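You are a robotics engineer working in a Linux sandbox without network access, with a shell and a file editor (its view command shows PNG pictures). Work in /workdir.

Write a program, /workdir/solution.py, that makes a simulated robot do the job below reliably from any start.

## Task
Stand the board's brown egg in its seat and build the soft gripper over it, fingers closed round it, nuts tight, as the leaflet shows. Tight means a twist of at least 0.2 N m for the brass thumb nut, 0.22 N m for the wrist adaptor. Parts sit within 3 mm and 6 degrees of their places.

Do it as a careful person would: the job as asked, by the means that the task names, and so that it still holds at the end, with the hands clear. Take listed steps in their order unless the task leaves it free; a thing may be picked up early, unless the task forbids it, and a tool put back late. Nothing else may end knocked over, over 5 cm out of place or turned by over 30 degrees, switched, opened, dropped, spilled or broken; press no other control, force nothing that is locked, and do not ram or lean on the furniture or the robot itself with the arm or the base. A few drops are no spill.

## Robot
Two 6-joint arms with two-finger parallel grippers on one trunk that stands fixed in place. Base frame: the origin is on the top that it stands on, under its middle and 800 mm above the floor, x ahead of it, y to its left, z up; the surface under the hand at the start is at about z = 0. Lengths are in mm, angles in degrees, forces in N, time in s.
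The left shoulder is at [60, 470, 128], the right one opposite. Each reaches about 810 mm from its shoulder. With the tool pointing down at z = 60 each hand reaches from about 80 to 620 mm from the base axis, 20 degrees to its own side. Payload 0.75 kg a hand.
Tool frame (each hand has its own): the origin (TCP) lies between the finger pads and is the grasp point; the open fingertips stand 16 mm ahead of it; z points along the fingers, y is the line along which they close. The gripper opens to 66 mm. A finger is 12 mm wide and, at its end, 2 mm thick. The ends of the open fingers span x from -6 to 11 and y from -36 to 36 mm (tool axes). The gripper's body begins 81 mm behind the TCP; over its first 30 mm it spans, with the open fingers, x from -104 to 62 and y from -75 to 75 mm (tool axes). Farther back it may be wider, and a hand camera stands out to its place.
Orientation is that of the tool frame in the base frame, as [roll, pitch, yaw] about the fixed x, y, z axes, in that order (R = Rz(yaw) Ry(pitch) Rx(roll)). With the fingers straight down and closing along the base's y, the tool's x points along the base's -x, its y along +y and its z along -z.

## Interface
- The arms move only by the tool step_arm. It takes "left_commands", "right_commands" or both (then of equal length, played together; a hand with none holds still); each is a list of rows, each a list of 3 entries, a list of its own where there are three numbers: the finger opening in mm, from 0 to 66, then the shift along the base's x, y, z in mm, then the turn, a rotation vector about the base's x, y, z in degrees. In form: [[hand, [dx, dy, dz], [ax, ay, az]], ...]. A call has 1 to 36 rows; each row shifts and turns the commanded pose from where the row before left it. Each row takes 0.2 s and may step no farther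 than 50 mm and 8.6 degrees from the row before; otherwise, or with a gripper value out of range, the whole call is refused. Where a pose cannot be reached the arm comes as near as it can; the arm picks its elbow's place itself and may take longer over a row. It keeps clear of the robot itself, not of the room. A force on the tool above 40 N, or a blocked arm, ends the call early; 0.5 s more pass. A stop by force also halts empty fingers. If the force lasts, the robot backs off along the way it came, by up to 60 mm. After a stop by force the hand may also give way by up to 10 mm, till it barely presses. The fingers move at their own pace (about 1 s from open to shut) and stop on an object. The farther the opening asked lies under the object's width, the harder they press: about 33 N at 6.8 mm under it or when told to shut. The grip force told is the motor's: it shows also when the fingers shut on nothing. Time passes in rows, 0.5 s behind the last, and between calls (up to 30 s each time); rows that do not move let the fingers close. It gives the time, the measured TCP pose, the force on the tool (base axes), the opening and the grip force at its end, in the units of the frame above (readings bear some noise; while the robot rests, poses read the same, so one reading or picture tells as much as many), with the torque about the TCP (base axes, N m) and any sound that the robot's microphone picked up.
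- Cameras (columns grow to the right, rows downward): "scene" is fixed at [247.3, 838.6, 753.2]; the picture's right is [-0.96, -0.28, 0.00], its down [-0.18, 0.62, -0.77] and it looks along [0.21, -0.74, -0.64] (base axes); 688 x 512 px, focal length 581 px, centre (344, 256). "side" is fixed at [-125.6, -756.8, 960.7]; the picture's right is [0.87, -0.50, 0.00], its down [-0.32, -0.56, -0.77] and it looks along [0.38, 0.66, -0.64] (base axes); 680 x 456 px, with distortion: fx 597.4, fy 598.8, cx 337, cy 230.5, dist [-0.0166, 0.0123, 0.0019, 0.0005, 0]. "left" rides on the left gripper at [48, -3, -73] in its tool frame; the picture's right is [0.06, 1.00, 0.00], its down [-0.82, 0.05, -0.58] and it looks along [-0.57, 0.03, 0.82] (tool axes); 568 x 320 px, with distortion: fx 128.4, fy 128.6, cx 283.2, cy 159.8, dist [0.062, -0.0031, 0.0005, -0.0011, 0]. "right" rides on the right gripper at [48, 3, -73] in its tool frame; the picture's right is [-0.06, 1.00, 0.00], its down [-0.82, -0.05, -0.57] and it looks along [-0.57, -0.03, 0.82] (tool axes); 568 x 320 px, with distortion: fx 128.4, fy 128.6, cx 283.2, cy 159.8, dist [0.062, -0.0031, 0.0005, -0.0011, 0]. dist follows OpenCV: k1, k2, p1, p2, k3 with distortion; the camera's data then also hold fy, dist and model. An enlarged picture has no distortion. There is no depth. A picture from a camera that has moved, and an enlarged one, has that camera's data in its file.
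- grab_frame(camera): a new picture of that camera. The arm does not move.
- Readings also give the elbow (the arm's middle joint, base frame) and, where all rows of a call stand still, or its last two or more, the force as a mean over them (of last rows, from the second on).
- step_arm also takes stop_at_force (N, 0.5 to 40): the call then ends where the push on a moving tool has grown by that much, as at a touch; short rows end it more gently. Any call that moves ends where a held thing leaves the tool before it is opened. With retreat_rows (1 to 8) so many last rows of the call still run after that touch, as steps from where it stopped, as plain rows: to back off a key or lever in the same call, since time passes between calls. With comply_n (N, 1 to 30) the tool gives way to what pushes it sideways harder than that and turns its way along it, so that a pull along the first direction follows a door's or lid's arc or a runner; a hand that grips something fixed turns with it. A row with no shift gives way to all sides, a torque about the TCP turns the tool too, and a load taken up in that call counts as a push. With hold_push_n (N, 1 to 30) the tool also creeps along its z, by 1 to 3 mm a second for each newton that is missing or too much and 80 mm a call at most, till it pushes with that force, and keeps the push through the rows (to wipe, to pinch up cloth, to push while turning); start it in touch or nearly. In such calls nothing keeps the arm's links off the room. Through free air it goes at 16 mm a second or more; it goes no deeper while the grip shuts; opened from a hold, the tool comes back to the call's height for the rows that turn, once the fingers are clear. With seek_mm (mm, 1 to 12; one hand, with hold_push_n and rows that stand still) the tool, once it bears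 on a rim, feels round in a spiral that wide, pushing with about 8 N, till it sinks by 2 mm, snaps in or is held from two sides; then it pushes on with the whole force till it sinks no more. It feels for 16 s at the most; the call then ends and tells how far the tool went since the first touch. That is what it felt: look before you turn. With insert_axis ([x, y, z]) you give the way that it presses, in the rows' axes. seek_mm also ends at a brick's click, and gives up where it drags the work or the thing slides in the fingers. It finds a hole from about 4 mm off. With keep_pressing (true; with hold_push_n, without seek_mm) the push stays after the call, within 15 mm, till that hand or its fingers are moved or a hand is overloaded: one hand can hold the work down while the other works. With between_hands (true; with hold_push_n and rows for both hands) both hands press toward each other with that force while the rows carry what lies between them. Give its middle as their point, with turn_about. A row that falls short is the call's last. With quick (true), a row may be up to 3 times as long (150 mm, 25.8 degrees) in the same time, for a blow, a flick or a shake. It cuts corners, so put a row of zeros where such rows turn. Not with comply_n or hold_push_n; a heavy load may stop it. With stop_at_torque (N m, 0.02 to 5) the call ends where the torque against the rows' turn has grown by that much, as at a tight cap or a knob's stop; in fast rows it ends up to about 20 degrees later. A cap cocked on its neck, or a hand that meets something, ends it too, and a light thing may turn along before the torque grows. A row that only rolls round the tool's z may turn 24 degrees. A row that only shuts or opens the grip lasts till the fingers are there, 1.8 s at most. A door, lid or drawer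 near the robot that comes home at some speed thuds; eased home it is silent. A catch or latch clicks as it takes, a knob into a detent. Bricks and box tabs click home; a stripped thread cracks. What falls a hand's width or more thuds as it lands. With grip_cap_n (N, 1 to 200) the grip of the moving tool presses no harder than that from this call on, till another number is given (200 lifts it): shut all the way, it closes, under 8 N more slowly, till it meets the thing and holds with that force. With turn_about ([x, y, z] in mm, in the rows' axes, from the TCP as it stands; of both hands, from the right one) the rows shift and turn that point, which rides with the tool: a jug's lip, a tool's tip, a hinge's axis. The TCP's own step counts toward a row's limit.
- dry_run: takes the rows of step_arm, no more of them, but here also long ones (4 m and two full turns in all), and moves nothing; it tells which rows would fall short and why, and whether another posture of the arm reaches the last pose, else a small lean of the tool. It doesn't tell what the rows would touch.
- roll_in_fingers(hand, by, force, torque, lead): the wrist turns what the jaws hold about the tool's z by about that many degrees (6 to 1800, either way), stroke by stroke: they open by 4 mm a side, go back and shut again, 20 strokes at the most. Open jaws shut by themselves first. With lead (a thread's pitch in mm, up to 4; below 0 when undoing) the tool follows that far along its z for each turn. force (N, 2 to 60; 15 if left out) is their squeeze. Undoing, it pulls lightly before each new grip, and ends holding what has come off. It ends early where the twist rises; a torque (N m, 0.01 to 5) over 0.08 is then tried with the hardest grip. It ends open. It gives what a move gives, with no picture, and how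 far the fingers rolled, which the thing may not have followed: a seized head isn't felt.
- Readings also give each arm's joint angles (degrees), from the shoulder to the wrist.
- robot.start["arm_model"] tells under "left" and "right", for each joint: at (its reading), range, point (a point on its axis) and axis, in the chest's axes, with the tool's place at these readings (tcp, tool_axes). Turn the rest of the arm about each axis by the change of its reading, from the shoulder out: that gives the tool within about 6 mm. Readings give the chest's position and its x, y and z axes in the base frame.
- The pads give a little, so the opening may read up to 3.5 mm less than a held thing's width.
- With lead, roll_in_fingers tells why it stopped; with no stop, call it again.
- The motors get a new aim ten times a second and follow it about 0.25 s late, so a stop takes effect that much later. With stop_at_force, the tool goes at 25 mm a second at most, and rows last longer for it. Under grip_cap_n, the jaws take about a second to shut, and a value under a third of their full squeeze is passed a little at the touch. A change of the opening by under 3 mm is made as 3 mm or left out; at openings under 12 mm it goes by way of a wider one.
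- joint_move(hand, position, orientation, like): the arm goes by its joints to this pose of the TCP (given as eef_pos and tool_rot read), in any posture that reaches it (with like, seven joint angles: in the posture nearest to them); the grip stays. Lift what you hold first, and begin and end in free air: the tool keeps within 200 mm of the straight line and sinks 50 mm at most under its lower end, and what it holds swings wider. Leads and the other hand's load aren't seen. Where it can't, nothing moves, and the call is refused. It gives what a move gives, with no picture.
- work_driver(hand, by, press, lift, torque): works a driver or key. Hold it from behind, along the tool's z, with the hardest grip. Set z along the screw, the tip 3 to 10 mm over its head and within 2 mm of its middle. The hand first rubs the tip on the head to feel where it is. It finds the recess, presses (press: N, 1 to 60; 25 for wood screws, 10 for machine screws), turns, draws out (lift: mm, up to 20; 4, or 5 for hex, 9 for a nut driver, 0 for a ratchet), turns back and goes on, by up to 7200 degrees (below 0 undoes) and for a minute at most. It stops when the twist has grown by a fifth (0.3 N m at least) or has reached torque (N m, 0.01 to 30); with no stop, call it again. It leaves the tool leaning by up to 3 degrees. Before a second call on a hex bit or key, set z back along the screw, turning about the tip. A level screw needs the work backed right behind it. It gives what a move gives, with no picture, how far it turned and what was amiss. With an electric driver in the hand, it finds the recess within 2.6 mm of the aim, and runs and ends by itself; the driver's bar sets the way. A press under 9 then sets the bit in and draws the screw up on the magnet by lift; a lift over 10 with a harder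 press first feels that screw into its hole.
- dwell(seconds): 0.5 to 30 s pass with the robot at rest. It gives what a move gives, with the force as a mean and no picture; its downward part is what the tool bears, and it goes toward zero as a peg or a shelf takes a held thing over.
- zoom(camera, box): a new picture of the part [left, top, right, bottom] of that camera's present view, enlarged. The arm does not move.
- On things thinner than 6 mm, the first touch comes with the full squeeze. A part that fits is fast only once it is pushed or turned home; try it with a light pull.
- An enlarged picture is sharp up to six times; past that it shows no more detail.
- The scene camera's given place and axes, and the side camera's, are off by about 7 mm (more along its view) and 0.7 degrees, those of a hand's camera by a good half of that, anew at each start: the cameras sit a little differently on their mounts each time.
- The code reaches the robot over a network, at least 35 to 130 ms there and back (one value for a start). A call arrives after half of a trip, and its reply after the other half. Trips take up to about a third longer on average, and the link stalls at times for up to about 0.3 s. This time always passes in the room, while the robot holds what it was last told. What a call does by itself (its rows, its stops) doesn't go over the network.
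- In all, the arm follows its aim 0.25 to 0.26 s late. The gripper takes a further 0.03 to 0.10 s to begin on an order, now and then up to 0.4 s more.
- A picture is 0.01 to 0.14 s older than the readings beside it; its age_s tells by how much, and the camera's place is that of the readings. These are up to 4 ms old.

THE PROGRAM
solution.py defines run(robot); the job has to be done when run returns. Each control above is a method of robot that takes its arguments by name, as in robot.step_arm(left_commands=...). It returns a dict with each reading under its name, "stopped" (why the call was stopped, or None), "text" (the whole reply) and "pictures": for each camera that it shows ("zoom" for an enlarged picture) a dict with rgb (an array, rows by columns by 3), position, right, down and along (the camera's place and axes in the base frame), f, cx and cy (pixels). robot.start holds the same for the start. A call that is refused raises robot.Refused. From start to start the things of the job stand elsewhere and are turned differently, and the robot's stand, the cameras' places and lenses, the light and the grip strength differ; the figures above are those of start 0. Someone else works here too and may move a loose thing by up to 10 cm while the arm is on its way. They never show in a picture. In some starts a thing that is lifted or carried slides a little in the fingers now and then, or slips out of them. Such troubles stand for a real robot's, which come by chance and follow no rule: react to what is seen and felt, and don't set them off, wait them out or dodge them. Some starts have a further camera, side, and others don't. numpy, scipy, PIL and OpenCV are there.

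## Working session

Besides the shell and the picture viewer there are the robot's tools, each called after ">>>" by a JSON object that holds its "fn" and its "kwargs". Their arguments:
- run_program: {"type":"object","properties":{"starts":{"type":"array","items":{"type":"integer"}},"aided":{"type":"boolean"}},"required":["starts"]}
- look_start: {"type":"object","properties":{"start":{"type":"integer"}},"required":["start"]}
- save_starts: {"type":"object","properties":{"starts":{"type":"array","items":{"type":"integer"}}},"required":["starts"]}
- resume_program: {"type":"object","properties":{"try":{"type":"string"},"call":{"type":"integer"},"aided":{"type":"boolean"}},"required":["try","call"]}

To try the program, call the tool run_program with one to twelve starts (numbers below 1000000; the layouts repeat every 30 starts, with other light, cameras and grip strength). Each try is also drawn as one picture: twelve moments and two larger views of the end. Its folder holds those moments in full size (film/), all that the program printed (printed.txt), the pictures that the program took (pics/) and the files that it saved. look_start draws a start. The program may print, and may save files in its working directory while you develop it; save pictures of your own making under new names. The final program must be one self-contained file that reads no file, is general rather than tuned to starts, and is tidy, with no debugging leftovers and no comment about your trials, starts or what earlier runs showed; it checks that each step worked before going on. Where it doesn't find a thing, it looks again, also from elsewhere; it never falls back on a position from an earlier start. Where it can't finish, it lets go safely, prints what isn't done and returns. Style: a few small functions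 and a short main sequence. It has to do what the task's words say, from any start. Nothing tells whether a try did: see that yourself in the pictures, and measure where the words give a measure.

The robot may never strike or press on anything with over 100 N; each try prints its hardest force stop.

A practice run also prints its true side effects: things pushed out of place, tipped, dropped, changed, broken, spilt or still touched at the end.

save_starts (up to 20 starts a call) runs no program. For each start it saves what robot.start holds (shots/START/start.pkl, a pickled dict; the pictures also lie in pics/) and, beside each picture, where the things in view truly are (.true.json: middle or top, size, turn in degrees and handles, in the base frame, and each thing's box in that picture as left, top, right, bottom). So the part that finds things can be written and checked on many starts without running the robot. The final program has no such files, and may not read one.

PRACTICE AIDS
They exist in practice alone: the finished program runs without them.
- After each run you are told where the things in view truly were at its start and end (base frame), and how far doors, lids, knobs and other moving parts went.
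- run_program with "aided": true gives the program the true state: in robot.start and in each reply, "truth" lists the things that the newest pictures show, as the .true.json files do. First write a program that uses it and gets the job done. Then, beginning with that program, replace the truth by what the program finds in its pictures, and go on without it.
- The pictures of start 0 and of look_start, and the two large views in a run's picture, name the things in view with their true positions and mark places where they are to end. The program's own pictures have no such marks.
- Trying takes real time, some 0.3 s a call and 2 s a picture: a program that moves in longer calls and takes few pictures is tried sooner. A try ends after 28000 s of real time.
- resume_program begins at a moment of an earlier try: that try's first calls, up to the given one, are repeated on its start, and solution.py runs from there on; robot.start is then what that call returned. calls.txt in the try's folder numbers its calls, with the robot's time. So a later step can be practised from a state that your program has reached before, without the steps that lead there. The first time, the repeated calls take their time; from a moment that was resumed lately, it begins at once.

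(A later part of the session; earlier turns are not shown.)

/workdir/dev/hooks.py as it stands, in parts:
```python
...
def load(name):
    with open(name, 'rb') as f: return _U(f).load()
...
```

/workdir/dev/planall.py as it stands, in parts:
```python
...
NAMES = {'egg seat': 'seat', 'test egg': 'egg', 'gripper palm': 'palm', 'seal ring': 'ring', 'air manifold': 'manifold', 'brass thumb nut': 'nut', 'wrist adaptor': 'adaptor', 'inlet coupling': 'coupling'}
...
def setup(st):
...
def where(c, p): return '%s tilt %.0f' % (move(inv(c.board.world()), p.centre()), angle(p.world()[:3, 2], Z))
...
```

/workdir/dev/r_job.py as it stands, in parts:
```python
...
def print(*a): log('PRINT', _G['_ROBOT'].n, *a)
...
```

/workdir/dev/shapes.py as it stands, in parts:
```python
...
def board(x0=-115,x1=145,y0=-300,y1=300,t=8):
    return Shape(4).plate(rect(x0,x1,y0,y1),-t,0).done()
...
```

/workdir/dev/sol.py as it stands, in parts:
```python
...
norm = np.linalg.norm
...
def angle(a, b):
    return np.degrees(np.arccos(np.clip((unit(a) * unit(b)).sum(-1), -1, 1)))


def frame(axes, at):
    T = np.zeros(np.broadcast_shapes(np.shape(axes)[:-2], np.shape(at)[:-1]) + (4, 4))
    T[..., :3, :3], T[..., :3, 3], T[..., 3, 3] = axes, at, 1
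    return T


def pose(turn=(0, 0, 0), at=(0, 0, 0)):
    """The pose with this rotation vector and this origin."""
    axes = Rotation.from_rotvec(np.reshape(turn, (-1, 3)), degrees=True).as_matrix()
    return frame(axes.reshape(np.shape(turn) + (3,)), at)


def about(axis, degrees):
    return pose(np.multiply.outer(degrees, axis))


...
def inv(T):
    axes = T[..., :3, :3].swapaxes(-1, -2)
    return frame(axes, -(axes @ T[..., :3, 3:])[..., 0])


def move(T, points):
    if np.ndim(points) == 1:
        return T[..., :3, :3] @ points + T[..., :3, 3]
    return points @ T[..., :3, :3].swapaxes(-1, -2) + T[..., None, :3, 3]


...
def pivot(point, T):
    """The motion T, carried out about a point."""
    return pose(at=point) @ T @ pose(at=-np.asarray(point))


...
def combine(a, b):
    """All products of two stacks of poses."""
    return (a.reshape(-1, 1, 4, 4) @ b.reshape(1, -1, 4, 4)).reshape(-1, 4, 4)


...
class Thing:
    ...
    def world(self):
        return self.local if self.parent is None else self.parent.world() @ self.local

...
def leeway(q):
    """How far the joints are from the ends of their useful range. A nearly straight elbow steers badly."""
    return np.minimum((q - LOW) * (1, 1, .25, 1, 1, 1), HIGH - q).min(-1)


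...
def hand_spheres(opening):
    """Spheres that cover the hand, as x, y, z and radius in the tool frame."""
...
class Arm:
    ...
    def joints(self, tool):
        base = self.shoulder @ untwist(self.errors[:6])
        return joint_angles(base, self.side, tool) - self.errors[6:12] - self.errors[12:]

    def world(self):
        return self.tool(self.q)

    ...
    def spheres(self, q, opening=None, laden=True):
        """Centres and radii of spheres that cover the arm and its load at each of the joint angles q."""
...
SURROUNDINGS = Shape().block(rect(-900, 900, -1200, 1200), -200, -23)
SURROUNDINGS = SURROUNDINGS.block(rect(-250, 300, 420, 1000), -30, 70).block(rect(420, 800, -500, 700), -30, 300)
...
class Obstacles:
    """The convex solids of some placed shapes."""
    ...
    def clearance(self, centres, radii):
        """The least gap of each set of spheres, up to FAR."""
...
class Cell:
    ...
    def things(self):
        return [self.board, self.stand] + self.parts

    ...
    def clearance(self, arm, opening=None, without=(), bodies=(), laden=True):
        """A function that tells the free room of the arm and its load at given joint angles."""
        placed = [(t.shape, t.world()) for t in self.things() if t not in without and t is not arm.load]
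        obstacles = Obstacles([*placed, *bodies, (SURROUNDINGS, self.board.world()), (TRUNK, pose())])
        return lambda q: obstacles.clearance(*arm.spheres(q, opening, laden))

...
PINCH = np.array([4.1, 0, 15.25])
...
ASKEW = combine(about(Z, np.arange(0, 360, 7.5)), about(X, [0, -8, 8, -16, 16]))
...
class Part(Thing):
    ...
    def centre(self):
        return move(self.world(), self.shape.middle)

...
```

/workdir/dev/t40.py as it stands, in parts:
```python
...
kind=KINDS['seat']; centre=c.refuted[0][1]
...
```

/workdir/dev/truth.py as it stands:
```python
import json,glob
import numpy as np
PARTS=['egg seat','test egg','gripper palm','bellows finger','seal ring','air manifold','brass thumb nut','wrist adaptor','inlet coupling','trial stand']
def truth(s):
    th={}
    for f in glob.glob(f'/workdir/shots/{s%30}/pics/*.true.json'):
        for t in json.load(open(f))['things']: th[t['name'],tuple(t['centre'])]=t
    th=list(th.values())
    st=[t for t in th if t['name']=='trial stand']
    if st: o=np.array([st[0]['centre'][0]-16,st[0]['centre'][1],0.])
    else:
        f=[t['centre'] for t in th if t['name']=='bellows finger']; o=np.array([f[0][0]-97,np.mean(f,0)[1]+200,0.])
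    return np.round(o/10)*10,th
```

```bash
cd /workdir; cat dev/hooks.py dev/config.py dev/r_job.py dev/sum.sh dev/planall.py; cat /tmp/bash_jobs.1000/86629bd876f6/stdout | tail -20
```

```text
# ---- development aids
import pickle, os, time as _time
def overlay(view, items, scale=1, colour=(0,255,0)):
    im = cv2.resize(view.rgb, None, fx=scale, fy=scale, interpolation=cv2.INTER_CUBIC)
    for k,(shape, T, owner) in enumerate(items):
        uv = np.round((view.marks(shape, T, owner).pixels + .5) * scale - .5).astype(int)
        im[uv[:,1].clip(0,im.shape[0]-1), uv[:,0].clip(0,im.shape[1]-1)] = colour[k] if isinstance(colour,list) else colour
    return im
class Fake:
    def __init__(s, start): s.start = start
import sys, io
_G = globals()
class _P(pickle.Pickler):
    def persistent_id(s, o):
        if isinstance(o, Shape):
            for k, v in _G.items():
                if v is o and k.isupper(): return k
        if type(o).__name__ == 'Kind':
            return 'KIND:' + o.name
        if o is _G.get('_ROBOT', _P): return 'ROBOT'
class _U(pickle.Unpickler):
    def persistent_load(s, k):
        if k.startswith('KIND:'): return KINDS[k[5:]]
        return _G.get('_ROBOT') if k == 'ROBOT' else _G[k]
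    def find_class(s, m, n):
        if m == 'SOL': return _G[n]
        return super().find_class(m, n)
def _vget(s):
    d = dict(s.__dict__); d['image'] = None; d['maps'] = {}; d['rgb'] = cv2.imencode('.png', s.rgb)[1]; return d
def _vset(s, d):
    s.__dict__.update(d); s.rgb = cv2.imdecode(s.rgb, 1); s.image = cv2.GaussianBlur(np.sqrt(s.rgb.astype(np.float32) + 4) * 16, (0, 0), .8)
View.__getstate__, View.__setstate__ = _vget, _vset
import types
_M = sys.modules['SOL'] = types.ModuleType('SOL')
for _k, _v in list(_G.items()):
    if isinstance(_v, type) and _v.__module__ in (View.__module__, 'SOL') and not _k.startswith('_'):
        setattr(_M, _k, _v)
for _v in list(vars(_M).values()):
    if isinstance(_v, type): _v.__module__ = 'SOL'
def save(obj, name):
    with open(name, 'wb') as f: _P(f).dump(obj)
def load(name):
    with open(name, 'rb') as f: return _U(f).load()
np.set_printoptions(suppress=True, linewidth=190, precision=1)
_LOG = []
def log(*a):
    if not _LOG: _LOG.append(open('log.txt', 'a'))
    _LOG[0].write(' '.join(map(str, a)) + '\n'); _LOG[0].flush()
WALL = {}; _T0 = _time.time()
class Spy:
    """Counts calls and keeps the last reply."""
    def __init__(s, robot, n=0): s.r, s.n, s.start, s.Refused, s.last, s.time = robot, n, robot.start, robot.Refused, None, 0
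    def __getattr__(s, k):
        def call(**kw):
            t = _time.time(); r = getattr(s.r, k)(**kw); w = WALL.setdefault(k, [0, 0, 0]); w[0] += 1; w[1] += _time.time() - t; w[2] += r.get('time', s.time) - (s.time or r.get('time', 0)); s.n += 1; s.last = r; s.time = r.get('time', s.time)
            return r
        return call
_send = Arm.send
def _spied_send(s, path, *a, **k):
    q0 = s.q.copy(); r = _send(s, path, *a, **k); goal = np.reshape(path, (-1, 6))[-1]
    if r or abs(goal - s.q).max() > 4.5 or _G.get('VERBOSE', 0) > 2:
        log('   send', s.robot.n, s.name, len(np.reshape(path, (-1, 6))), 'rows from', q0, 'to', goal, 'miss', s.q - goal, 'F', s.force, r, s.robot.last['text'][:400].replace('\n', ' | ') if abs(goal - s.q).max() > 5 else '')
    return r
Arm.send = _spied_send
def shot(view, things, tag=''):
    im = overlay(view, [(t.shape, t.world(), t) for t in things], colour=[(255,0,255)] * (len(things) - 1) + [(0,255,0)])
    n = _G['_ROBOT'].n
    os.makedirs('o', exist_ok=True); cv2.imwrite('o/%04d_%s.jpg' % (n, tag), im[..., ::-1])
_observe = Cell.observe
_FITS = []
def _spied_observe(s, thing, view, least=.5, pushes=(0,)):
    d = np.sqrt(np.diag(s.belief.doubt(thing, view.camera)).clip(0)); del _FITS[:]
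    r = _observe(s, thing, view, least, pushes)
    if _G.get('_ROBOT') is not None:
        name = thing.kind.name if hasattr(thing, 'kind') else 'stand' if thing is s.stand else 'board' if thing is s.board else 'station' if thing is s.station else 'jaws'
        minor = name in ('station', 'jaws'); loosepart = hasattr(thing, 'kind') and not thing.placed
        if (_FITS or loosepart) and (_G.get('VERBOSE', 0) > minor or not r and not minor):
            log('   see', s.robot.n, view.camera.name, name, r, ' / '.join('score %.2f seen %d sur %.0f' % (f.score, f.seen, surprise(f, D)) for f, D in _FITS), 'step', _FITS and _FITS[-1][0].step, 'doubt', d)
        if _FITS and not minor and (name not in ('stand', 'board') and loosepart or r is False or len(_FITS) > 1 and r) or _G.get('VERBOSE', 0) > 1 and name == 'station':
            shot(view, [t for t in s.things() if t is not thing and name != 'station' and _G.get('VERBOSE')] + [thing], name + ('' if r else '_NO' if r is False else '_hid'))
    return r
Cell.observe = _spied_observe
_track = track
def track(shape, start, doubt, *a, **k):
    _FITS.append((_track(shape, start, doubt, *a, **k), doubt)); return _FITS[-1][0]
_endwise = endwise
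def endwise(part, views):
    r = _endwise(part, views)
    if np.isfinite(r) and _G.get('_ROBOT') is not None: log('    endwise', part.kind.name, len(views), '%.1f' % r)
    return r
_identify = identify
def identify(shape, poses, centre, views, *a):
    r = _identify(shape, poses, centre, views, *a)
    if _G.get('_CONFIRMING'):
        log('    identify', [k.name for k in KINDS.values() if k.shape is shape], len(poses), 'evidence %.1f score %.2f like %.2f' % (r[0], r[1].score, r[2]), 'at', move(inv(CELL.board.world()) @ r[1].pose, shape.middle), 'tilt %.0f' % angle(r[1].pose[:3, 2], Z))
        _CONFIRMING[:] = [views, _CONFIRMING[1] + [(r, shape)]]
    return r
_confirm = confirm
def confirm(cell, part):
    _G['_CONFIRMING'] = [[], []]
    try: return _confirm(cell, part)
    finally:
        views, found = _G.pop('_CONFIRMING')
        if found:
            (_, f, _), shape = max(found, key=lambda x: x[0][0]); os.makedirs('o', exist_ok=True)
            for i, v in enumerate(views):
                cv2.imwrite('o/%04d_confirm%d_%s.jpg' % (cell.robot.n, i, part.kind.name), overlay(v, [(shape, part.world() if part.sure else f.pose, part)])[..., ::-1])
            save((cell, (part, views)), 'cf_%d.pkl' % cell.robot.n)
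def _wrap(name, show=None):
    f = _G[name]
    def g(*a, **k):
        r = _G['_ROBOT']; n, t = r.n, _time.process_time()
        part = [x.kind.name for x in a if isinstance(x, Part)]
        try: out = f(*a, **k)
        except Setback as e:
            log(name, *part, 'calls %d-%d' % (n, r.n), 'SETBACK', e)
            if isinstance(a[0], Cell) and not os.path.exists('ck_%d.pkl' % r.n): save((a[0], None), 'ck_%d.pkl' % r.n)
            raise
        log(name, *part, 'calls %d-%d t %.0f cpu %.1f' % (n, r.n, r.time, _time.process_time() - t), show(out, *a) if show else '')
        return out
    _G[name] = g
def _where(c, p): return '%s tilt %.0f' % (move(inv(c.board.world()), p.centre()), angle(p.world()[:3, 2], Z))
def spy_on():
    _wrap('confirm', lambda o, c, p: _where(c, p))
    _wrap('easiest', lambda o, c, p, w: '%s %s %s theta %.0f tilt %.0f rest %s' % (o[3].kind.name, _where(c, o[3]), o[0].name, angle(o[1][:3, 2], -Z), angle((o[3].world() @ o[1])[:3, 2], -Z), None if o[2] is w else twist(o[2].way[-1])))
    for n in ('put_down', 'insert', 'slide', 'nestle', 'screw', 'inspect', 'unload', 'recover', 'draw_out'): _wrap(n)
    _wrap('pick', lambda o, c, p, a, g: 'back %d width %.1f off %s' % (o, a.width, twist(p.local @ g)))
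    _wrap('bring'); _wrap('release')
    _wrap('look_round', lambda o, c, *a: '; '.join(p.kind.name + ' ' + _where(c, p) for p in c.parts[3:] if not p.placed))
def checkpoint(c, extra=None):
    save((c, extra), 'ck_%d.pkl' % c.robot.n); log('CHECKPOINT', c.robot.n, 't %.0f wall %.0f cpu %.0f' % (c.robot.time, _time.time() - _T0, _time.process_time()), {k: [round(x) for x in v] for k, v in WALL.items()})
def start(robot):
    """A fresh cell, or the one named in dev/resume.txt."""
    path = open('/workdir/dev/resume.txt').read().split()
    robot = _G['_ROBOT'] = Spy(robot); spy_on()
    if 'pictures' in robot.start and robot.start.get('time', 1) == 0:
        c = _G['CELL'] = Cell(robot); begin(c); checkpoint(c); return c, None
    robot.n = int(path[1]); c, extra = load('/workdir/runs/%s/ck_%s.pkl' % tuple(path))
    c.begun = True; _G['CELL'] = c
    for p in c.parts:
        if not isinstance(p.shape, Squashed): p.shape = p.kind.shape
    return c, extra
def state(arm, goal=None, tag=''):
    e = twist(inv(goal) @ arm.world() @ arm.load.local) if goal is not None else twist(arm.world())
    log('   ', tag, arm.robot.n, 'err', e, 'F', arm.force, 'T', arm.torque.round(2).tolist(), 'w %.1f' % arm.width, arm.robot.last.get('stopped'))
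def first(c, name): return [p for p in c.parts if p.kind.name == name and not p.placed]

_snap = Cell.snap
def _spied_snap(s, camera, centre=None, radius=None):
    v = _snap(s, camera, centre, radius)
    if _G.get('RECORD') is not None:
        RECORD.append(dict(n=s.robot.n, camera=camera.name, view=v, q=[a.q.copy() for a in s.arms], width=[a.width for a in s.arms], whole=centre is None))
    return v
Cell.snap = _spied_snap

_press = Arm.push
def _spied_press(s, axis, force, *a, **k):
    before, t = s.world(), s.robot.time
    r = _press(s, axis, force, *a, **k); seek = k; L = s.robot.last
    log('    press', s.robot.n, force, seek, 'went', (s.world() - before)[:3, 3], 'err', twist(inv(_G['GOAL']) @ s.load.world()) if s.load and 'GOAL' in _G else '', 'F', s.force, 'mean', L.get(s.name + '_mean force'), 'w %.1f t %.1f' % (s.width, s.robot.time - t), (r or '')[17:110])
    return r
Arm.push = _spied_press
_align = align
def align(cell, arm, site, *a, **k):
    n = cell.robot.n; _align(cell, arm, site, *a, **k); _G['GOAL'] = site.world()[-1]
    log('    align %d-%d' % (n, cell.robot.n), arm.error(arm.load.local, site.world()[-2]), 'doubt', np.sqrt(np.diag(cell.belief.doubt(arm.load, site.base)).clip(0)))
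_watch, _fit = watch, fit
def watch(cell, arm, site, camera=None):
    r = _watch(cell, arm, site, camera)
    if arm.load.kind.name == 'finger': log('    watch', cell.robot.n, camera and camera.name, r, arm.error(arm.load.local, site.world()[-1]), 'F', arm.force, 'stand', twist(cell.stand.local))
    return r
_holds, _inspect = Site.holds, inspect
def _spied_holds(s, part):
    r = _holds(s, part)
    if norm(s.gap(part)) < 25 and _G.get('_ROBOT') is not None: log('    holds', _G['_ROBOT'].n, r, 'short %.1f' % s.shortfall(part), 'misfit %.1f mm %.1f deg' % s.misfit(part))
    return r
Site.holds = _spied_holds
def inspect(cell, part, site):
    try: return _inspect(cell, part, site)
    finally: log('    misfit %.1f mm %.1f deg' % site.misfit(part), twist(inv(site.matching(part).world()[-1]) @ part.world()), 'doubt', np.sqrt(np.diag(cell.belief.doubt(part, part.parent)).clip(0)), 'stand', twist(cell.stand.local)[[0, 1, 5]], 'board', twist(cell.board.local)[[0, 1, 5]])
def fit(cell, name, base, way, *a, **k):
    count = _G.setdefault('COUNT', {}); count[name] = count.get(name, 0) + 1
    done = [p for p in cell.parts if p.placed and p.kind.name == name]
    if name in _G.get('SKIP', ()): return
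    if len(done) >= count[name]:
        return min(done, key=lambda p: norm((inv(base.world()) @ p.world())[:2, 3] - way[-1][:2, 3]))
    log('FIT', name, count[name]); r = _fit(cell, name, base, way, *a, **k); checkpoint(cell); return r
def report(c, part, base, goal):
    e = twist(inv(base.world() @ goal) @ part.world())
    log('  REPORT', part.kind.name, e[:3], 'tilt %.1f' % angle((base.world() @ goal)[:3, 2], part.world()[:3, 2]), 'turn', e[3:], 'doubt', np.sqrt(np.diag(c.belief.doubt(part, base)).clip(0)))
def view_from(c, folder, k):
    import json, glob
    f = glob.glob('/workdir/runs/%s/pics/%03d_*.png' % (folder, k))[0]
    p = json.load(open(f[:-3] + 'json')); p['rgb'] = cv2.imread(f)[..., ::-1].copy(); v = View(p)
    best = None
    for arm in c.arms:
        q = joint_angles(arm.shoulder, arm.side, v.told @ inv(arm.camera.mounts[0]))
        if arm.name in p.get('camera', p.get('of', 'left')): arm.q = q; return c.stamp(v, arm.camera)

_enter = enter
def enter(arm, site, *a, **k):
    start, axis = site.world()[-2], site.axis()
    c0 = arm.correct; trail = []
    def spy(*a, **k):
        r = c0(*a, **k); e = twist(inv(start) @ arm.load.world()); trail.append('%.1f,%.1f,%.1f|%.0f' % (*e[:3], arm.bearing(axis))); return r
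    arm.correct = spy
    try: r = _enter(arm, site, *a, **k)
    finally: del arm.correct
    log('    enter', r, '  '.join(trail)); return r

_wind, _tighten, _best = wind, tighten, best_stroke
_TRAIL = []
def _tq(arm, S):
    e = (inv(S) @ arm.world() @ pose(at=PINCH))[:3, 3]
    return '[%.1f,%.1f,%.1f F%.0f,%.0f,%.0f T%.2f/%.2f w%.1f]' % (*e, *arm.force, -arm.torque @ arm.reading[:3, 2], arm.torque[2], arm.width)
def wind(arm, held, axis, *a, **k):
    c = _G['CELL']; S = c.board.world() @ _G['HOME'] if 'HOME' in _G else axis
    t0 = _tq(arm, axis); r = _wind(arm, held, axis, *a, **k); e = inv(axis) @ arm.world() @ held
    log('    wind', arm.robot.n, 't %.0f' % arm.robot.time, t0, '->', _tq(arm, axis), 'tilt %.1f' % angle(e[:3, 2], Z), 'stand', twist(c.stand.local)[[0, 1, 5]], 'h %.1f' % (inv(c.stand.world()) @ axis)[2, 3], (r or '')[17:70]); return r
def tighten(arm, axis, *a, **k):
    s0 = arm.send; trail = []
    def spy(*a, **k):
        r = s0(*a, **k); trail.append(_tq(arm, axis)); return r
    arm.send = spy
    try: r = _tighten(arm, axis, *a, **k)
    finally: del arm.send
    log('    tighten', arm.robot.n, r, ' '.join(trail)); return r
def best_stroke(cell, arm, part):
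    r = _best(cell, arm, part); log('    stroke', arm.name, 'worth %.1f lean %.0f angle %.0f' % (r[0], angle(r[1][0, :3, 2], -Z) if len(r[1]) else 0, STEP * (len(r[1]) - 1))); return r
def last_view(c, folder, arm):
    """The enlarged picture that was taken nearest to where the arm stands."""
    import json, glob
    at = (arm.reading @ arm.camera.mounts[0])[:3, 3]
    f = min(glob.glob('/workdir/runs/%s/pics/*zoom.json' % folder), key=lambda f: norm(json.load(open(f))['position'] - at))
    p = json.load(open(f)); p['rgb'] = cv2.imread(f[:-4] + 'png')[..., ::-1].copy()
    return c.stamp(View(p), arm.camera)
LIMIT = 1400
if START in (61, 63, 76, 85): SKIP = ('finger', 'ring', 'manifold', 'adaptor', 'coupling')
elif START in (62, 69, 73, 79): SKIP = ('nut',)
else: SKIP = ('nut', 'seat', 'egg')
KINDS['egg'].squeeze = {61: 14, 63: 18, 76: 24, 85: 33, 62: 18, 69: 24, 73: 14, 79: 200}.get(START, 14)
KINDS['ring'].squeeze = {62: 5, 65: 5, 69: 8, 70: 8, 73: 12, 79: 12, 80: 20, 88: 20}.get(START, 12)
VERBOSE = 1; TRIES = 3; SKIP = (); LIMIT = 9999
START = int(''.join(ch for ch in os.getcwd().split('/')[-1].replace('mock', 'start').split('start')[-1].split('_')[0] if ch.isdigit()) or 0)
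exec(open('/workdir/dev/config.py').read())
class TimeUp(BaseException): pass
_print = print
def print(*a): log('PRINT', _G['_ROBOT'].n, *a)
_fit2 = fit
def fit(cell, name, base, *a, **k):
    if base is None: return
    try: return _fit2(cell, name, base, *a, **k)
    except Setback as e:
        log('FAILED', e)
        if name == 'palm': raise
_play = Arm.play
def _limited(s, *a, **k):
    if s.robot.time > _G.setdefault('T0', s.robot.time) + LIMIT: raise TimeUp
    r = _play(s, *a, **k)
    if r and 'seek_mm' not in k and 'stop_at_torque' not in k: log('   STOP', s.robot.n, r[:200])
    return r
Arm.play = _limited
def run(robot):
    try:
        c, _ = start(robot); build(c)
    except TimeUp: log('TIME UP')
    except Setback as e: log('ENDED', e)
    except Exception:
        import traceback; log('CRASH', traceback.format_exc())
    checkpoint(CELL)
for d in /workdir/runs/$1*; do echo "== $(basename $d)"; grep -E "^(FIT|PRINT|FAILED|ENDED|TIME|CRASH|   STOP)" $d/log.txt | sed 's/Once more: //; s/^FIT //; s/^PRINT/!/' | cut -c1-110 | tr '\n' ';'; echo; grep CHECKPOINT $d/log.txt | tail -1; done
"""python3 planall.py starts : planning only, with true places."""
import sys, pickle, time
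from sol import *
from truth import truth
np.set_printoptions(suppress=True, linewidth=190, precision=0)
class Fake:
    def __init__(s, start): s.start = start
NAMES = {'egg seat': 'seat', 'test egg': 'egg', 'gripper palm': 'palm', 'seal ring': 'ring', 'air manifold': 'manifold', 'brass thumb nut': 'nut', 'wrist adaptor': 'adaptor', 'inlet coupling': 'coupling'}
def true_pose(kind, t):
    pts = kind.shape.points
    return pose(at=np.array(t['centre'], float)) @ about(Z, t['yaw']) @ about(Y, t.get('tilt', 0)) @ pose(at=-(pts.min(0) + pts.max(0)) / 2)
def setup(st):
    o, things = truth(st)
    c = Cell(Fake(pickle.load(open('/workdir/shots/%d/start.pkl' % st, 'rb'))))
    c.board.local = pose(at=o + 23 * Z)
    for t in (c.board, c.stand, c.station): c.belief.reset(t, spread(1, 1, 1, .1, .1, .1))
    for slot in RACK_SLOTS: Part(c, KINDS['finger'], c.board.world() @ pose(at=(*slot, 122)))
    for t in things:
        if t['name'] in NAMES: kind = KINDS[NAMES[t['name']]]; Part(c, kind, true_pose(kind, t))
    return c
def where(c, p): return '%s tilt %.0f' % (move(inv(c.board.world()), p.centre()), angle(p.world()[:3, 2], Z))
def hard(c, parts, site, name, out):
    opts = []
    for pains, enough in enumerate((16, 26, np.inf)):
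        opts += [(*plan(c, p, site, pains), p, pains) for p in parts]; b = min(opts, key=lambda o: o[0])
        if b[0] < enough: break
    cost, arm, grip, stop, p, pains = b; t = '%s %.0f p%d%s' % (name, cost, pains, '' if stop is site else 'D')
    if np.isfinite(cost):
        T = p.world() @ grip; op = opening_for(c, arm, p, T); back = reach(c, arm, p, p.world(), T[None], op, 1)[0, 0]
        arm.width = op; c.other(arm).q = PARKED; q = arm.joints(backed(T, back)); sp = c.airspace(arm)
        path = escape(arm, q, sp, (9, -99), c.chance); rooms = sp(path)[:, 0]; arm.q = PARKED
        cen, rad = arm.spheres(arm.joints(T)[None], op); keep = np.r_[hand_spheres(round(op))[:, 2] < -20, [True] * 6]
        hi = Obstacles([(t.shape, t.world()) for t in c.things() if t is not p]).clearance(cen[:, keep], rad[keep])[0]
        if hi < 12 or cost > 26: t += ' %s %s skew%.0f lean%.0f q3 %.0f op%d back%d hi%.1f esc%d min%.1f route %s' % (where(c, p), arm.name[0], np.degrees(grip[2, 1]), angle(T[:3, 2], -Z), q[2], op, back, hi, len(path) - 1, rooms.min(), find_route(arm, path[-1], sp, c.chance) is not None)
    else: t += where(c, p)
    out.append(t); return cost, p
if __name__ == '__main__':
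  import sol
  for st in map(int, sys.argv[1:]):
    c = setup(st); out = []
    def fit(cell, name, base, way, *a, **k):
        site = Site(base, way); parts = [p for p in c.parts if p.kind.name == name and not p.placed]
        if not parts: out.append('no ' + name); return base
        best = min([(plan(c, p, site, 0)[0], p) for p in parts], key=lambda o: o[0])
        if best[0] >= 16:
            best = hard(c, parts, site, name, out)
        p = best[1]; p.parent, p.local, p.placed = base, way[-1], True
        return p
    sol.fit = fit; sol.build(c)
    print(st, '; '.join(out), flush=True)
14 
15 nut 17 p1D [-153. 176. -15.] tilt 180 l skew0 lean20 q3 128 op36 back50 hi5.1 esc0 min25.0 route True; nut 20 p0; ring inf p0[ 154. -129. -2.] tilt 22
16 ring 16 p1D [-156. -290. -16.] tilt 90 r skew0 lean20 q3 121 op27 back50 hi5.1 esc0 min25.0 route True; ring 10 p2 [ 153. -145. 0.] tilt 41 r skew0 lean60 q3 35 op21 back50 hi5.0 esc0 min25.0 route True
17 
18 ring 25 p2 [ 86. -314. -11.] tilt 90 r skew16 lean56 q3 143 op21 back20 hi0.6 esc1 min9.0 route True
19 
20 seat 16 p1D
21 ring 20 p0 [124. -50. 5.] tilt 0 r skew0 lean10 q3 31 op27 back20 hi0.8 esc1 min2.3 route False
22 nut 17 p1D; ring inf p0[ 158. -254. -2.] tilt 90
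23 coupling 11 p2 [116. 54. 8.] tilt 90 l skew0 lean18 q3 46 op21 back75 hi5.3 esc0 min17.8 route True
24 nut 17 p1D [-170. 20. -15.] tilt 180 l skew0 lean20 q3 110 op36 back50 hi7.6 esc0 min20.7 route True; ring 20 p2 [ 136. -241. 5.] tilt 0 r skew0 lean30 q3 27 op21 back20 hi1.3 esc1 min5.9 route True
25 egg 18 p1D; nut 18 p1D [-146. 254. -15.] tilt 180 l skew0 lean30 q3 111 op36 back50 hi7.9 esc0 min25.0 route True; ring inf p0[-126. -274. -16.] tilt 90
26 ring inf p0[ 153. -257. -2.] tilt 90; ring inf p0[-128. -88. -16.] tilt 90
27 nut 17 p1D [-154. 28. -15.] tilt 180 l skew0 lean30 q3 72 op36 back50 hi4.2 esc0 min19.9 route True; ring inf p0[ 157. -250. -2.] tilt 90
28 
29 nut inf p0[-131. 236. -10.] tilt 90

real	5m34.471s
user	5m29.201s
sys	0m2.525s
```

```bash
cd /workdir/dev; export OMP_NUM_THREADS=1; cat > diag.py <<'EOF'
from planall import *
np.set_printoptions(precision=1)
for st, name, at in [(4,'ring',(154,-86)),(15,'ring',(154,-129)),(22,'ring',(158,-254)),(26,'ring',(153,-257)),(26,'ring',(-128,-88)),(27,'ring',(157,-250)),(25,'ring',(-126,-274)),(29,'nut',(-131,236))]:
    c = setup(st); p = min([p for p in c.parts if p.kind.name==name], key=lambda p: norm(move(inv(c.board.world()), p.centre())[:2]-at))
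    t = min([t for t in truth(st)[1] if NAMES.get(t['name'])==name], key=lambda t: norm(t['centre']-p.centre()))
    print(st, where(c,p), 'axis', p.world()[:3,2].round(2).tolist(), 'base', p.centre(), {k:t[k] for k in t if k in('size','yaw','tilt')})
    tools = p.world() @ combine(pivot(p.kind.waist*Z, ASKEW), p.kind.grips); tools = tools[tools[:,2,2]<.3]
    for arm in c.arms:
        q = arm.joints(tools); ok = leeway(q) > 1
        if ok.any():
            room = c.clearance(arm, p.kind.ajar, [p], laden=False)(q[ok]); k = room.argmax()
            room2 = c.clearance(arm, p.kind.ajar, [p], [(p.shape,p.world())], laden=False)(q[ok])
            print('  ', arm.name, ok.sum(), 'best room %.1f (with part %.1f)' % (room.max(), room2.max()), 'z', tools[ok][k][:3,2], 'y', tools[ok][k][:3,1], 'q', q[ok][k])
        else: print('  ', arm.name, 'none', leeway(q).max())
EOF
python3 diag.py; python3 -c "
import json
d=json.load(open([f for f in __import__('glob').glob('/workdir/shots/22/**/*scene*.true.json',recursive=True)][0]))
print([t for t in (d if isinstance(d,list) else d.get('things')) if 'ring' in t['name']])"; grep -n "^RING\|^NUT\|^BOARD\|^FOAM\|^RACK" -A3 ../src/b_shapes.py
```

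```text
4 [154. -86.  -1.] tilt 33 axis [0.48, 0.26, 0.84] base [514. -86.  22.] {'size': [16.0, 16.0, 10.0], 'yaw': 28.0, 'tilt': 33}
   left 1228 best room -0.1 (with part -0.1) z [ 0.1 -0.7 -0.7] y [-0.8 -0.4  0.3] q [ 43.6  63.8  31.7  31.5  52.7 155.7]
   right 4354 best room -0.1 (with part -0.1) z [ 0.2 -0.  -1. ] y [-0.5  0.8 -0.1] q [42.9 54.8 38.4 -7.9 81.4 11. ]
15 [ 154. -129.   -2.] tilt 22 axis [0.36, -0.1, 0.93] base [514. -79.  21.] {'size': [16.0, 16.0, 10.0], 'yaw': -16.0, 'tilt': 22}
   left 1327 best room -2.0 (with part -2.0) z [ 0.1 -0.7 -0.7] y [ 0.9  0.4 -0.3] q [ 42.1  61.2  39.1  41.4  47.  -36.9]
   right 4774 best room -0.7 (with part -0.7) z [-0.3  0.5 -0.8] y [-0.5  0.6  0.6] q [ 28.8  58.9  37.5  35.4  83.4 -11.5]
22 [ 158. -254.   -2.] tilt 90 axis [0.1, 0.99, 0.0] base [ 518. -304.   21.] {'size': [16.0, 16.0, 10.0], 'yaw': 84.0, 'tilt': 90}
   left none -5.9464954716600715
   right 9868 best room -0.4 (with part -0.4) z [-0.2  0.5 -0.8] y [ 1.   0.2 -0.1] q [ 6.6 38.2 77.4 32.6 76.3 77.3]
26 [ 153. -257.   -2.] tilt 90 axis [0.0, 1.0, 0.0] base [ 513. -307.   21.] {'size': [16.0, 16.0, 10.0], 'yaw': 90.0, 'tilt': 90}
   left none -5.921479207105548
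   right 10456 best room -2.4 (with part -2.4) z [-0.4  0.2 -0.9] y [ 0.9  0.3 -0.4] q [13.1 48.8 54.9 15.1 98.7 88.3]
26 [-128.  -88.  -16.] tilt 90 axis [0.26, 0.97, 0.0] base [ 232. -138.    7.] {'size': [16.0, 16.0, 10.0], 'yaw': 75.0, 'tilt': 90}
   left 5457 best room -3.4 (with part -3.4) z [ 0.5 -0.5 -0.7] y [ 0.6 -0.4  0.7] q [ 82.6  43.2  75.2 -47.6  35.4 -12.9]
   right 10868 best room -3.4 (with part -3.4) z [ 0.5 -0.5 -0.7] y [ 0.6 -0.4  0.7] q [  81.3   30.9   98.8  -34.5   80.5 -134.6]
27 [ 157. -250.   -2.] tilt 90 axis [0.0, -1.0, 0.0] base [ 467. -200.   21.] {'size': [16.0, 16.0, 10.0], 'yaw': -90.0, 'tilt': 90}
   left none -1.8898213853766919
   right 9791 best room -0.1 (with part -0.1) z [-0.2  0.7 -0.6] y [-1.  -0.3  0. ] q [  14.1   35.6   90.4   55.    69.1 -120. ]
25 [-126. -274.  -16.] tilt 90 axis [-0.02, 1.0, 0.0] base [ 234. -324.    7.] {'size': [16.0, 16.0, 10.0], 'yaw': 91.0, 'tilt': 90}
   left none -6.1913706055392765
   right 13476 best room -3.4 (with part -3.4) z [ 0.6 -0.3 -0.7] y [-0.7  0.3 -0.7] q [ 77.6   3.4 147.2 -51.8  56.8  50.6]
29 [-131.  236.  -10.] tilt 90 axis [0.02, 1.0, 0.0] base [179. 286.  13.] {'size': [26.0, 26.0, 15.0], 'yaw': 89.0, 'tilt': 90}
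   left 11245 best room -0.1 (with part -0.1) z [ 0.5 -0.2 -0.8] y [0.9 0.1 0.5] q [ 86.  -17.5 160.8 -56.5  36.5  47. ]
   right 171 best room -1.4 (with part -1.4) z [ 0.1  0.8 -0.5] y [-0.8 -0.3 -0.6] q [ 81.4  64.8  38.8  -0.6  19.2 -43.4]
[{'name': 'seal ring', 'centre': [280.0, -146.0, 28.0], 'size': [16.0, 16.0, 10.0], 'yaw': -171.0, 'tilt': 0, 'foot_top_z': [23.0, 33.0]}, {'name': 'seal ring', 'centre': [498.0, -266.0, 28.0], 'size': [16.0, 16.0, 10.0], 'yaw': 51.0, 'tilt': 0, 'foot_top_z': [23.0, 33.0], 'box': [357, 230, 365, 239]}, {'name': 'seal ring', 'centre': [518.0, -304.0, 21.0], 'size': [16.0, 16.0, 10.0], 'yaw': 84.0, 'tilt': 90, 'foot_top_z': [11.0, 32.0], 'box': [348, 223, 354, 231]}]
151:RACK_SLOTS = [(100, y) for y in (-256, -200, -144)]
152-SPARE_EGG = (-61, 358)
153:BOARD_EDGE, FOAM_EDGE, EGG_REST = rect(-115, 144.5, -300, 300), rect(-122, 298, -307, 404), (-80.3, 258)
154-
155-
156-def add_board(shape):
--
233:BOARD, STAND = add_board(Shape(3)).done(), add_stand(Shape(2)).done()
234-STATION = add_stand(add_board(Shape(4))).done()
235-EGG, PALM, MANIFOLD, FINGER = egg_shape(), palm_shape(), manifold_shape(), finger_shape()
236-SEAT = Shape().rod(17.9, 0, 27.9, 'black').hole(16.5, 27.9, 1).hole(5.2, 0, -1).done()
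--
238:NUT = Shape(.7).rod(7.95, .2, 5.3, 'brass').rod(12.7, 5.3, 14.8, 'brass').hole(4.45, 14.8, 1).hole(4.45, .2, -1).done()
239:RING = Shape(.5).rod(8, .3, 9.7, 'blue').hole(4.35, 9.7, 1).hole(4.35, .3, -1).done()
240-ADAPTOR = Shape().rod(21, .3, 17.5, 'metal').rod(20.2, 17.5, 29.8, 'metal', rims=(-1,)).rod(6.85, 29.8, 32.7, 'brass')
241-ADAPTOR = ADAPTOR.pin(3.45, 32.7, 44.7, 'brass', taper=(1, 2)).hole(4.4, .3, -1).done(16)
242-COUPLING = Shape(.6).rod(7.4, .3, 13.7, 'metal').rod(7.9, 13.7, 25.6, 'blue').hole(4.65, .3, -1).done(18)
```

```bash
cd /workdir/dev; export OMP_NUM_THREADS=1; sed -n 145,175p ../src/b_shapes.py; cat > diag2.py <<'EOF'
from planall import *
np.set_printoptions(precision=1)
for st, name, at in [(4,'ring',(154,-86)),(15,'ring',(154,-129)),(18,'ring',(86,-314)),(21,'ring',(124,-50)),(24,'ring',(136,-241))]:
    c = setup(st); p = min([p for p in c.parts if p.kind.name==name], key=lambda p: norm(move(inv(c.board.world()), p.centre())[:2]-at))
    print(st, where(c,p), 'axis', p.world()[:3,2].round(2).tolist(), 'base', p.centre())
    ob = Obstacles([(t.shape, t.world()) for t in c.things() if t is not p] + [(SURROUNDINGS, c.board.world())])
    for skew in (0, 16, 25, 35, 50, 70, 90):
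      tools = p.world() @ combine(pivot(p.kind.waist*Z, combine(about(Z, np.arange(0,360,10)), about(X,[skew,-skew]))), p.kind.grips); tools = tools[tools[:,2,2]<.3]
      for arm in c.arms[1:]:
        q = arm.joints(tools); ok = leeway(q) > 1
        cen, rad = arm.spheres(q[ok], 21); tip = np.r_[hand_spheres(21)[:,2] > -20, [False]*6]
        a, b = ob.clearance(cen[:,tip], rad[tip]), ob.clearance(cen[:,~tip], rad[~tip])
        print('  skew', skew, [('body>%d'%m, round(float(a[b>m].max(initial=-9)),1)) for m in (1,4,8,15)])
EOF
python3 diag2.py
```

```text
            points = np.c_[radius[:, None] * unit(normals[:, :2]), z]
            normals = unit(np.cross(np.cross(eye - points, normals), eye - points))
        return points, normals, norm(points - np.roll(points, 1, 0), axis=1)


POSTS = thrice([(70, 0)])
RACK_SLOTS = [(100, y) for y in (-256, -200, -144)]
SPARE_EGG = (-61, 358)
BOARD_EDGE, FOAM_EDGE, EGG_REST = rect(-115, 144.5, -300, 300), rect(-122, 298, -307, 404), (-80.3, 258)


def add_board(shape):
    """The board with its rack, egg rest and mat. The origin lies on the board, under the middle of the stand."""
    shape.plate(BOARD_EDGE, -8, 0).plate(FOAM_EDGE, -23, -8).plate(rect(120, 126, -285, -115), 0, 122, 'metal')
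    shape.circle(23, 14, (1, 1), EGG_REST).hole(19, 14, 1, EGG_REST)
    for a in range(0, 360, 60):
        shape.block(np.r_[arc(23, a, a + 60), arc(21, a, a + 60, step=60)] + EGG_REST, 0, 14, 'metal')
    ends = [-285] + [y + side for _, y in RACK_SLOTS for side in (-11.25, 11.25)] + [-115]
    for a, b in zip(ends[::2], ends[1::2]):
        shape.plate(rect(74, 120, a, b), 116, 122, 'metal')
    return shape


def add_stand(shape):
    foot = np.vstack([arc(18, 0, 345, post, 15) for post in POSTS] + [arc(56, 0, 345, step=15)])
    shape.plate(foot[ConvexHull(foot).vertices], 0, 12, 'metal').pin(4.8, 12, 22, 'metal')
    for post in POSTS:
        shape.rod(8, 12, 152, 'metal', post).pin(4, 152, 174, 'metal', post)
    return shape


4 [154. -86.  -1.] tilt 33 axis [0.48, 0.26, 0.84] base [514. -86.  22.]
  skew 0 [('body>1', -9.0), ('body>4', -9.0), ('body>8', -9.0), ('body>15', -9.0)]
  skew 16 [('body>1', -0.7), ('body>4', -9.0), ('body>8', -9.0), ('body>15', -9.0)]
  skew 25 [('body>1', -1.8), ('body>4', -9.0), ('body>8', -9.0), ('body>15', -9.0)]
  skew 35 [('body>1', -9.0), ('body>4', -9.0), ('body>8', -9.0), ('body>15', -9.0)]
  skew 50 [('body>1', -3.7), ('body>4', -9.0), ('body>8', -9.0), ('body>15', -9.0)]
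  skew 70 [('body>1', -9.0), ('body>4', -9.0), ('body>8', -9.0), ('body>15', -9.0)]
  skew 90 [('body>1', -9.0), ('body>4', -9.0), ('body>8', -9.0), ('body>15', -9.0)]
15 [ 154. -129.   -2.] tilt 22 axis [0.36, -0.1, 0.93] base [514. -79.  21.]
  skew 0 [('body>1', -9.0), ('body>4', -9.0), ('body>8', -9.0), ('body>15', -9.0)]
  skew 16 [('body>1', -9.0), ('body>4', -9.0), ('body>8', -9.0), ('body>15', -9.0)]
  skew 25 [('body>1', -9.0), ('body>4', -9.0), ('body>8', -9.0), ('body>15', -9.0)]
  skew 35 [('body>1', -2.0), ('body>4', -9.0), ('body>8', -9.0), ('body>15', -9.0)]
  skew 50 [('body>1', -9.0), ('body>4', -9.0), ('body>8', -9.0), ('body>15', -9.0)]
  skew 70 [('body>1', -9.0), ('body>4', -9.0), ('body>8', -9.0), ('body>15', -9.0)]
  skew 90 [('body>1', -9.0), ('body>4', -9.0), ('body>8', -9.0), ('body>15', -9.0)]
18 [  86. -314.  -11.] tilt 90 axis [-0.99, 0.16, 0.0] base [ 446. -264.   12.]
  skew 0 [('body>1', -0.6), ('body>4', -2.2), ('body>8', -9.0), ('body>15', -9.0)]
  skew 16 [('body>1', -0.6), ('body>4', -0.6), ('body>8', -9.0), ('body>15', -9.0)]
  skew 25 [('body>1', 1.5), ('body>4', 1.5), ('body>8', 1.5), ('body>15', -9.0)]
  skew 35 [('body>1', 2.2), ('body>4', 1.8), ('body>8', 0.8), ('body>15', -9.0)]
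  skew 50 [('body>1', 2.6), ('body>4', 2.6), ('body>8', 2.2), ('body>15', -9.0)]
  skew 70 [('body>1', 1.9), ('body>4', 1.6), ('body>8', 1.4), ('body>15', -9.0)]
  skew 90 [('body>1', 2.7), ('body>4', 2.7), ('body>8', 2.6), ('body>15', -9.0)]
21 [124. -50.   5.] tilt 0 axis [0.0, 0.0, 1.0] base [ 484. -100.   28.]
  skew 0 [('body>1', 6.5), ('body>4', 6.5), ('body>8', -9.0), ('body>15', -9.0)]
  skew 16 [('body>1', 3.0), ('body>4', 2.2), ('body>8', 2.2), ('body>15', -9.0)]
  skew 25 [('body>1', 0.3), ('body>4', -9.0), ('body>8', -9.0), ('body>15', -9.0)]
  skew 35 [('body>1', -1.0), ('body>4', -1.7), ('body>8', -9.0), ('body>15', -9.0)]
  skew 50 [('body>1', -3.6), ('body>4', -9.0), ('body>8', -9.0), ('body>15', -9.0)]
  skew 70 [('body>1', -9.0), ('body>4', -9.0), ('body>8', -9.0), ('body>15', -9.0)]
  skew 90 [('body>1', -9.0), ('body>4', -9.0), ('body>8', -9.0), ('body>15', -9.0)]
24 [ 136. -241.    5.] tilt 0 axis [0.0, 0.0, 1.0] base [ 496. -191.   28.]
  skew 0 [('body>1', 1.5), ('body>4', -9.0), ('body>8', -9.0), ('body>15', -9.0)]
  skew 16 [('body>1', 0.1), ('body>4', 0.1), ('body>8', -0.7), ('body>15', -9.0)]
  skew 25 [('body>1', -0.2), ('body>4', -0.2), ('body>8', -2.4), ('body>15', -9.0)]
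  skew 35 [('body>1', 0.1), ('body>4', -0.6), ('body>8', -1.3), ('body>15', -9.0)]
  skew 50 [('body>1', -2.4), ('body>4', -2.4), ('body>8', -2.8), ('body>15', -9.0)]
  skew 70 [('body>1', -9.0), ('body>4', -9.0), ('body>8', -9.0), ('body>15', -9.0)]
  skew 90 [('body>1', -9.0), ('body>4', -9.0), ('body>8', -9.0), ('body>15', -9.0)]
```

```bash
cd /workdir/dev; export OMP_NUM_THREADS=1; cat > diag3.py <<'EOF'
from planall import *
np.set_printoptions(precision=2)
rng=np.random.default_rng(0)
for st, name, at in [(4,'ring',(154,-86)),(15,'ring',(154,-129)),(21,'ring',(124,-50)),(24,'ring',(136,-241))]:
    c = setup(st); p = min([p for p in c.parts if p.kind.name==name], key=lambda p: norm(move(inv(c.board.world()), p.centre())[:2]-at))
    print(st, where(c,p), 'axis', p.world()[:3,2].round(2).tolist(), 'base', p.centre(), 'board', c.board.world()[:3,3])
    ob = Obstacles([(t.shape, t.world()) for t in c.things() if t is not p] + [(SURROUNDINGS, c.board.world())])
    R = Rotation.random(300000, random_state=1).as_matrix(); R = R[R[:,2,2] < 0]
    tools = frame(R, p.centre() + 2*Z) @ pose(at=Z-PINCH)
    for arm in c.arms:
      q = arm.joints(tools); ok = leeway(q) > 1; q = q[ok][:12000]; T = tools[ok][:12000]
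      for op in (21, 0):
        cen, rad = arm.spheres(q, op); tip = np.r_[hand_spheres(op)[:,2] > -20, [False]*6]
        a, b = ob.clearance(cen[:,tip], rad[tip]), ob.clearance(cen[:,~tip], rad[~tip])
        print('  ', arm.name, op, len(q), 'maxbody %.1f' % b.max(), [('body>%d'%m, round(float(a[b>m].max(initial=-9)),1)) for m in (1,4,8,15)])
        k = np.minimum(a*2+4, b).argmax(); print('      best tip %.1f body %.1f' % (a[k], b[k]), 'z', T[k,:3,2], 'y', T[k,:3,1], 'skew %.0f' % (90-angle(T[k,:3,1], p.world()[:3,2])), q[k].round())
EOF
python3 diag3.py; ls ../shots/15 ../shots/15/pics
```

```text
4 [154. -86.  -1.] tilt 33 axis [0.48, 0.26, 0.84] base [514. -86.  22.] board [360.   0.  23.]
   left 21 12000 maxbody 11.4 [('body>1', 1.0), ('body>4', 0.8), ('body>8', 0.4), ('body>15', -9.0)]
      best tip 0.7 body 7.5 z [ 0.2  -0.67 -0.72] y [ 0.74  0.58 -0.34] skew 12 [ 45.  60.  39.  28.  45. -13.]
   left 0 12000 maxbody 13.5 [('body>1', 4.0), ('body>4', 3.4), ('body>8', 3.4), ('body>15', -9.0)]
      best tip 2.9 body 11.2 z [ 0.19 -0.61 -0.77] y [ 0.89  0.44 -0.12] skew 26 [ 46.  64.  29.  21.  52. -23.]
   right 21 12000 maxbody 5.3 [('body>1', 3.6), ('body>4', -2.4), ('body>8', -9.0), ('body>15', -9.0)]
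      best tip 2.7 body 3.0 z [-0.08  0.17 -0.98] y [0.08 0.98 0.17] skew 26 [36. 59. 30. 11. 89. 40.]
   right 0 12000 maxbody 4.7 [('body>1', 4.2), ('body>4', 3.9), ('body>8', -9.0), ('body>15', -9.0)]
      best tip 3.9 body 4.7 z [ 0.2  -0.2  -0.96] y [0.96 0.22 0.16] skew 41 [ 46.  60.  28. -17.  91. 124.]
15 [ 154. -129.   -2.] tilt 22 axis [0.36, -0.1, 0.93] base [514. -79.  21.] board [360.  50.  23.]
   left 21 12000 maxbody 3.6 [('body>1', -2.8), ('body>4', -9.0), ('body>8', -9.0), ('body>15', -9.0)]
      best tip -1.8 body 0.3 z [ 0.03 -0.79 -0.61] y [ 0.94  0.23 -0.25] skew 5 [ 40.  63.  37.  49.  51. -51.]
   left 0 12000 maxbody 2.2 [('body>1', 2.7), ('body>4', -9.0), ('body>8', -9.0), ('body>15', -9.0)]
      best tip 1.6 body 2.2 z [ 0.07 -0.75 -0.65] y [ 0.98 -0.07  0.18] skew 32 [ 42.  61.  39.  44.  49. -77.]
   right 21 12000 maxbody 0.6 [('body>1', -9.0), ('body>4', -9.0), ('body>8', -9.0), ('body>15', -9.0)]
      best tip -2.2 body -0.0 z [-0.29  0.67 -0.69] y [-0.36  0.59  0.72] skew 29 [ 26.  57.  46.  48.  79. -14.]
   right 0 12000 maxbody 0.6 [('body>1', -9.0), ('body>4', -9.0), ('body>8', -9.0), ('body>15', -9.0)]
      best tip 3.6 body 0.6 z [-0.28  0.77 -0.57] y [0.41 0.64 0.65] skew 44 [24. 56. 53. 58. 76. 22.]
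21 [124. -50.   5.] tilt 0 axis [0.0, 0.0, 1.0] base [ 484. -100.   28.] board [360. -50.  23.]
   left 21 12000 maxbody 8.1 [('body>1', 1.9), ('body>4', -2.3), ('body>8', -2.8), ('body>15', -9.0)]
      best tip 1.9 body 3.1 z [-0.04 -0.78 -0.63] y [ 1.   -0.02 -0.04] skew -3 [ 43.  64.  34.  47.  55. -65.]
   left 0 12000 maxbody 8.6 [('body>1', 4.7), ('body>4', 4.7), ('body>8', 4.6), ('body>15', -9.0)]
      best tip 4.2 body 8.6 z [ 0.02 -0.74 -0.68] y [ 0.17 -0.67  0.73] skew 47 [  45.   60.   39.   41.   51. -143.]
   right 21 12000 maxbody 11.2 [('body>1', 5.7), ('body>4', 5.7), ('body>8', 4.7), ('body>15', -9.0)]
      best tip 3.9 body 11.2 z [-0.14 -0.02 -0.99] y [ 0.97  0.21 -0.14] skew -8 [ 39.  58.  30.   4.  99. 117.]
   right 0 12000 maxbody 11.2 [('body>1', 5.7), ('body>4', 5.7), ('body>8', 5.5), ('body>15', -9.0)]
      best tip 5.4 body 11.2 z [-0.14 -0.02 -0.99] y [ 0.97  0.21 -0.14] skew -8 [ 39.  58.  30.   4.  99. 117.]
24 [ 136. -241.    5.] tilt 0 axis [0.0, 0.0, 1.0] base [ 496. -191.   28.] board [360.  50.  23.]
../shots/15:
pics
start.pkl

../shots/15/pics:
000_left.json
000_left.png
000_left.true.json
000_right.json
000_right.png
000_right.true.json
000_scene.json
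000_scene.png
000_scene.true.json
000_side.json
000_side.png
000_side.true.jsonTraceback (most recent call last):
  File "/workdir/dev/diag3.py", line 15, in <module>
    print('  ', arm.name, op, len(q), 'maxbody %.1f' % b.max(), [('body>%d'%m, round(float(a[b>m].max(initial=-9)),1)) for m in (1,4,8,15)])
                                                       ~~~~~^^
    return umr_maximum(a, axis, None, out, keepdims, initial, where)
ValueError: zero-size array to reduction operation maximum which has no identity
```

>>> {"fn": "look_start", "kwargs": {"start": 15}}

```text
time: 0.0
left_eef_pos: [321.6, 147.0, 258.1]
left_tool_rot: [179.0, -0.8, 179.8]
left_wrist_force: [0.2, -0.7, 0.8]
left_wrist_torque: [-0.02, 0.01, -0.02]
left_grip_width: 66.0
left_grip_force: 0.1
left_joint angles: [51.0, 12.7, 0.0, 67.7, 0.0, 100.9, 50.7]
left_elbow: [137.9, 374.2, 407.9]
right_eef_pos: [331.5, -120.2, 257.7]
right_tool_rot: [-179.0, -0.7, -179.6]
right_wrist_force: [-0.6, 0.3, -0.5]
right_wrist_torque: [0.02, 0.03, -0.02]
right_grip_width: 66.0
right_grip_force: 0.0
right_joint angles: [52.2, 19.1, 0.0, 58.4, -0.1, 103.8, 51.8]
right_elbow: [154.8, -348.0, 391.9]
chest position: [-0.1, 0.0, 128.0]
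chest axes: [[1.0, -0.0002, 0.0], [0.0002, 1.0, 0.0], [0.0, 0.0, 1.0]]
pictures: runs/046_start15/pics/000_scene.png, runs/046_start15/pics/000_right.png, runs/046_start15/pics/000_left.png, runs/046_start15/pics/000_side.png
```

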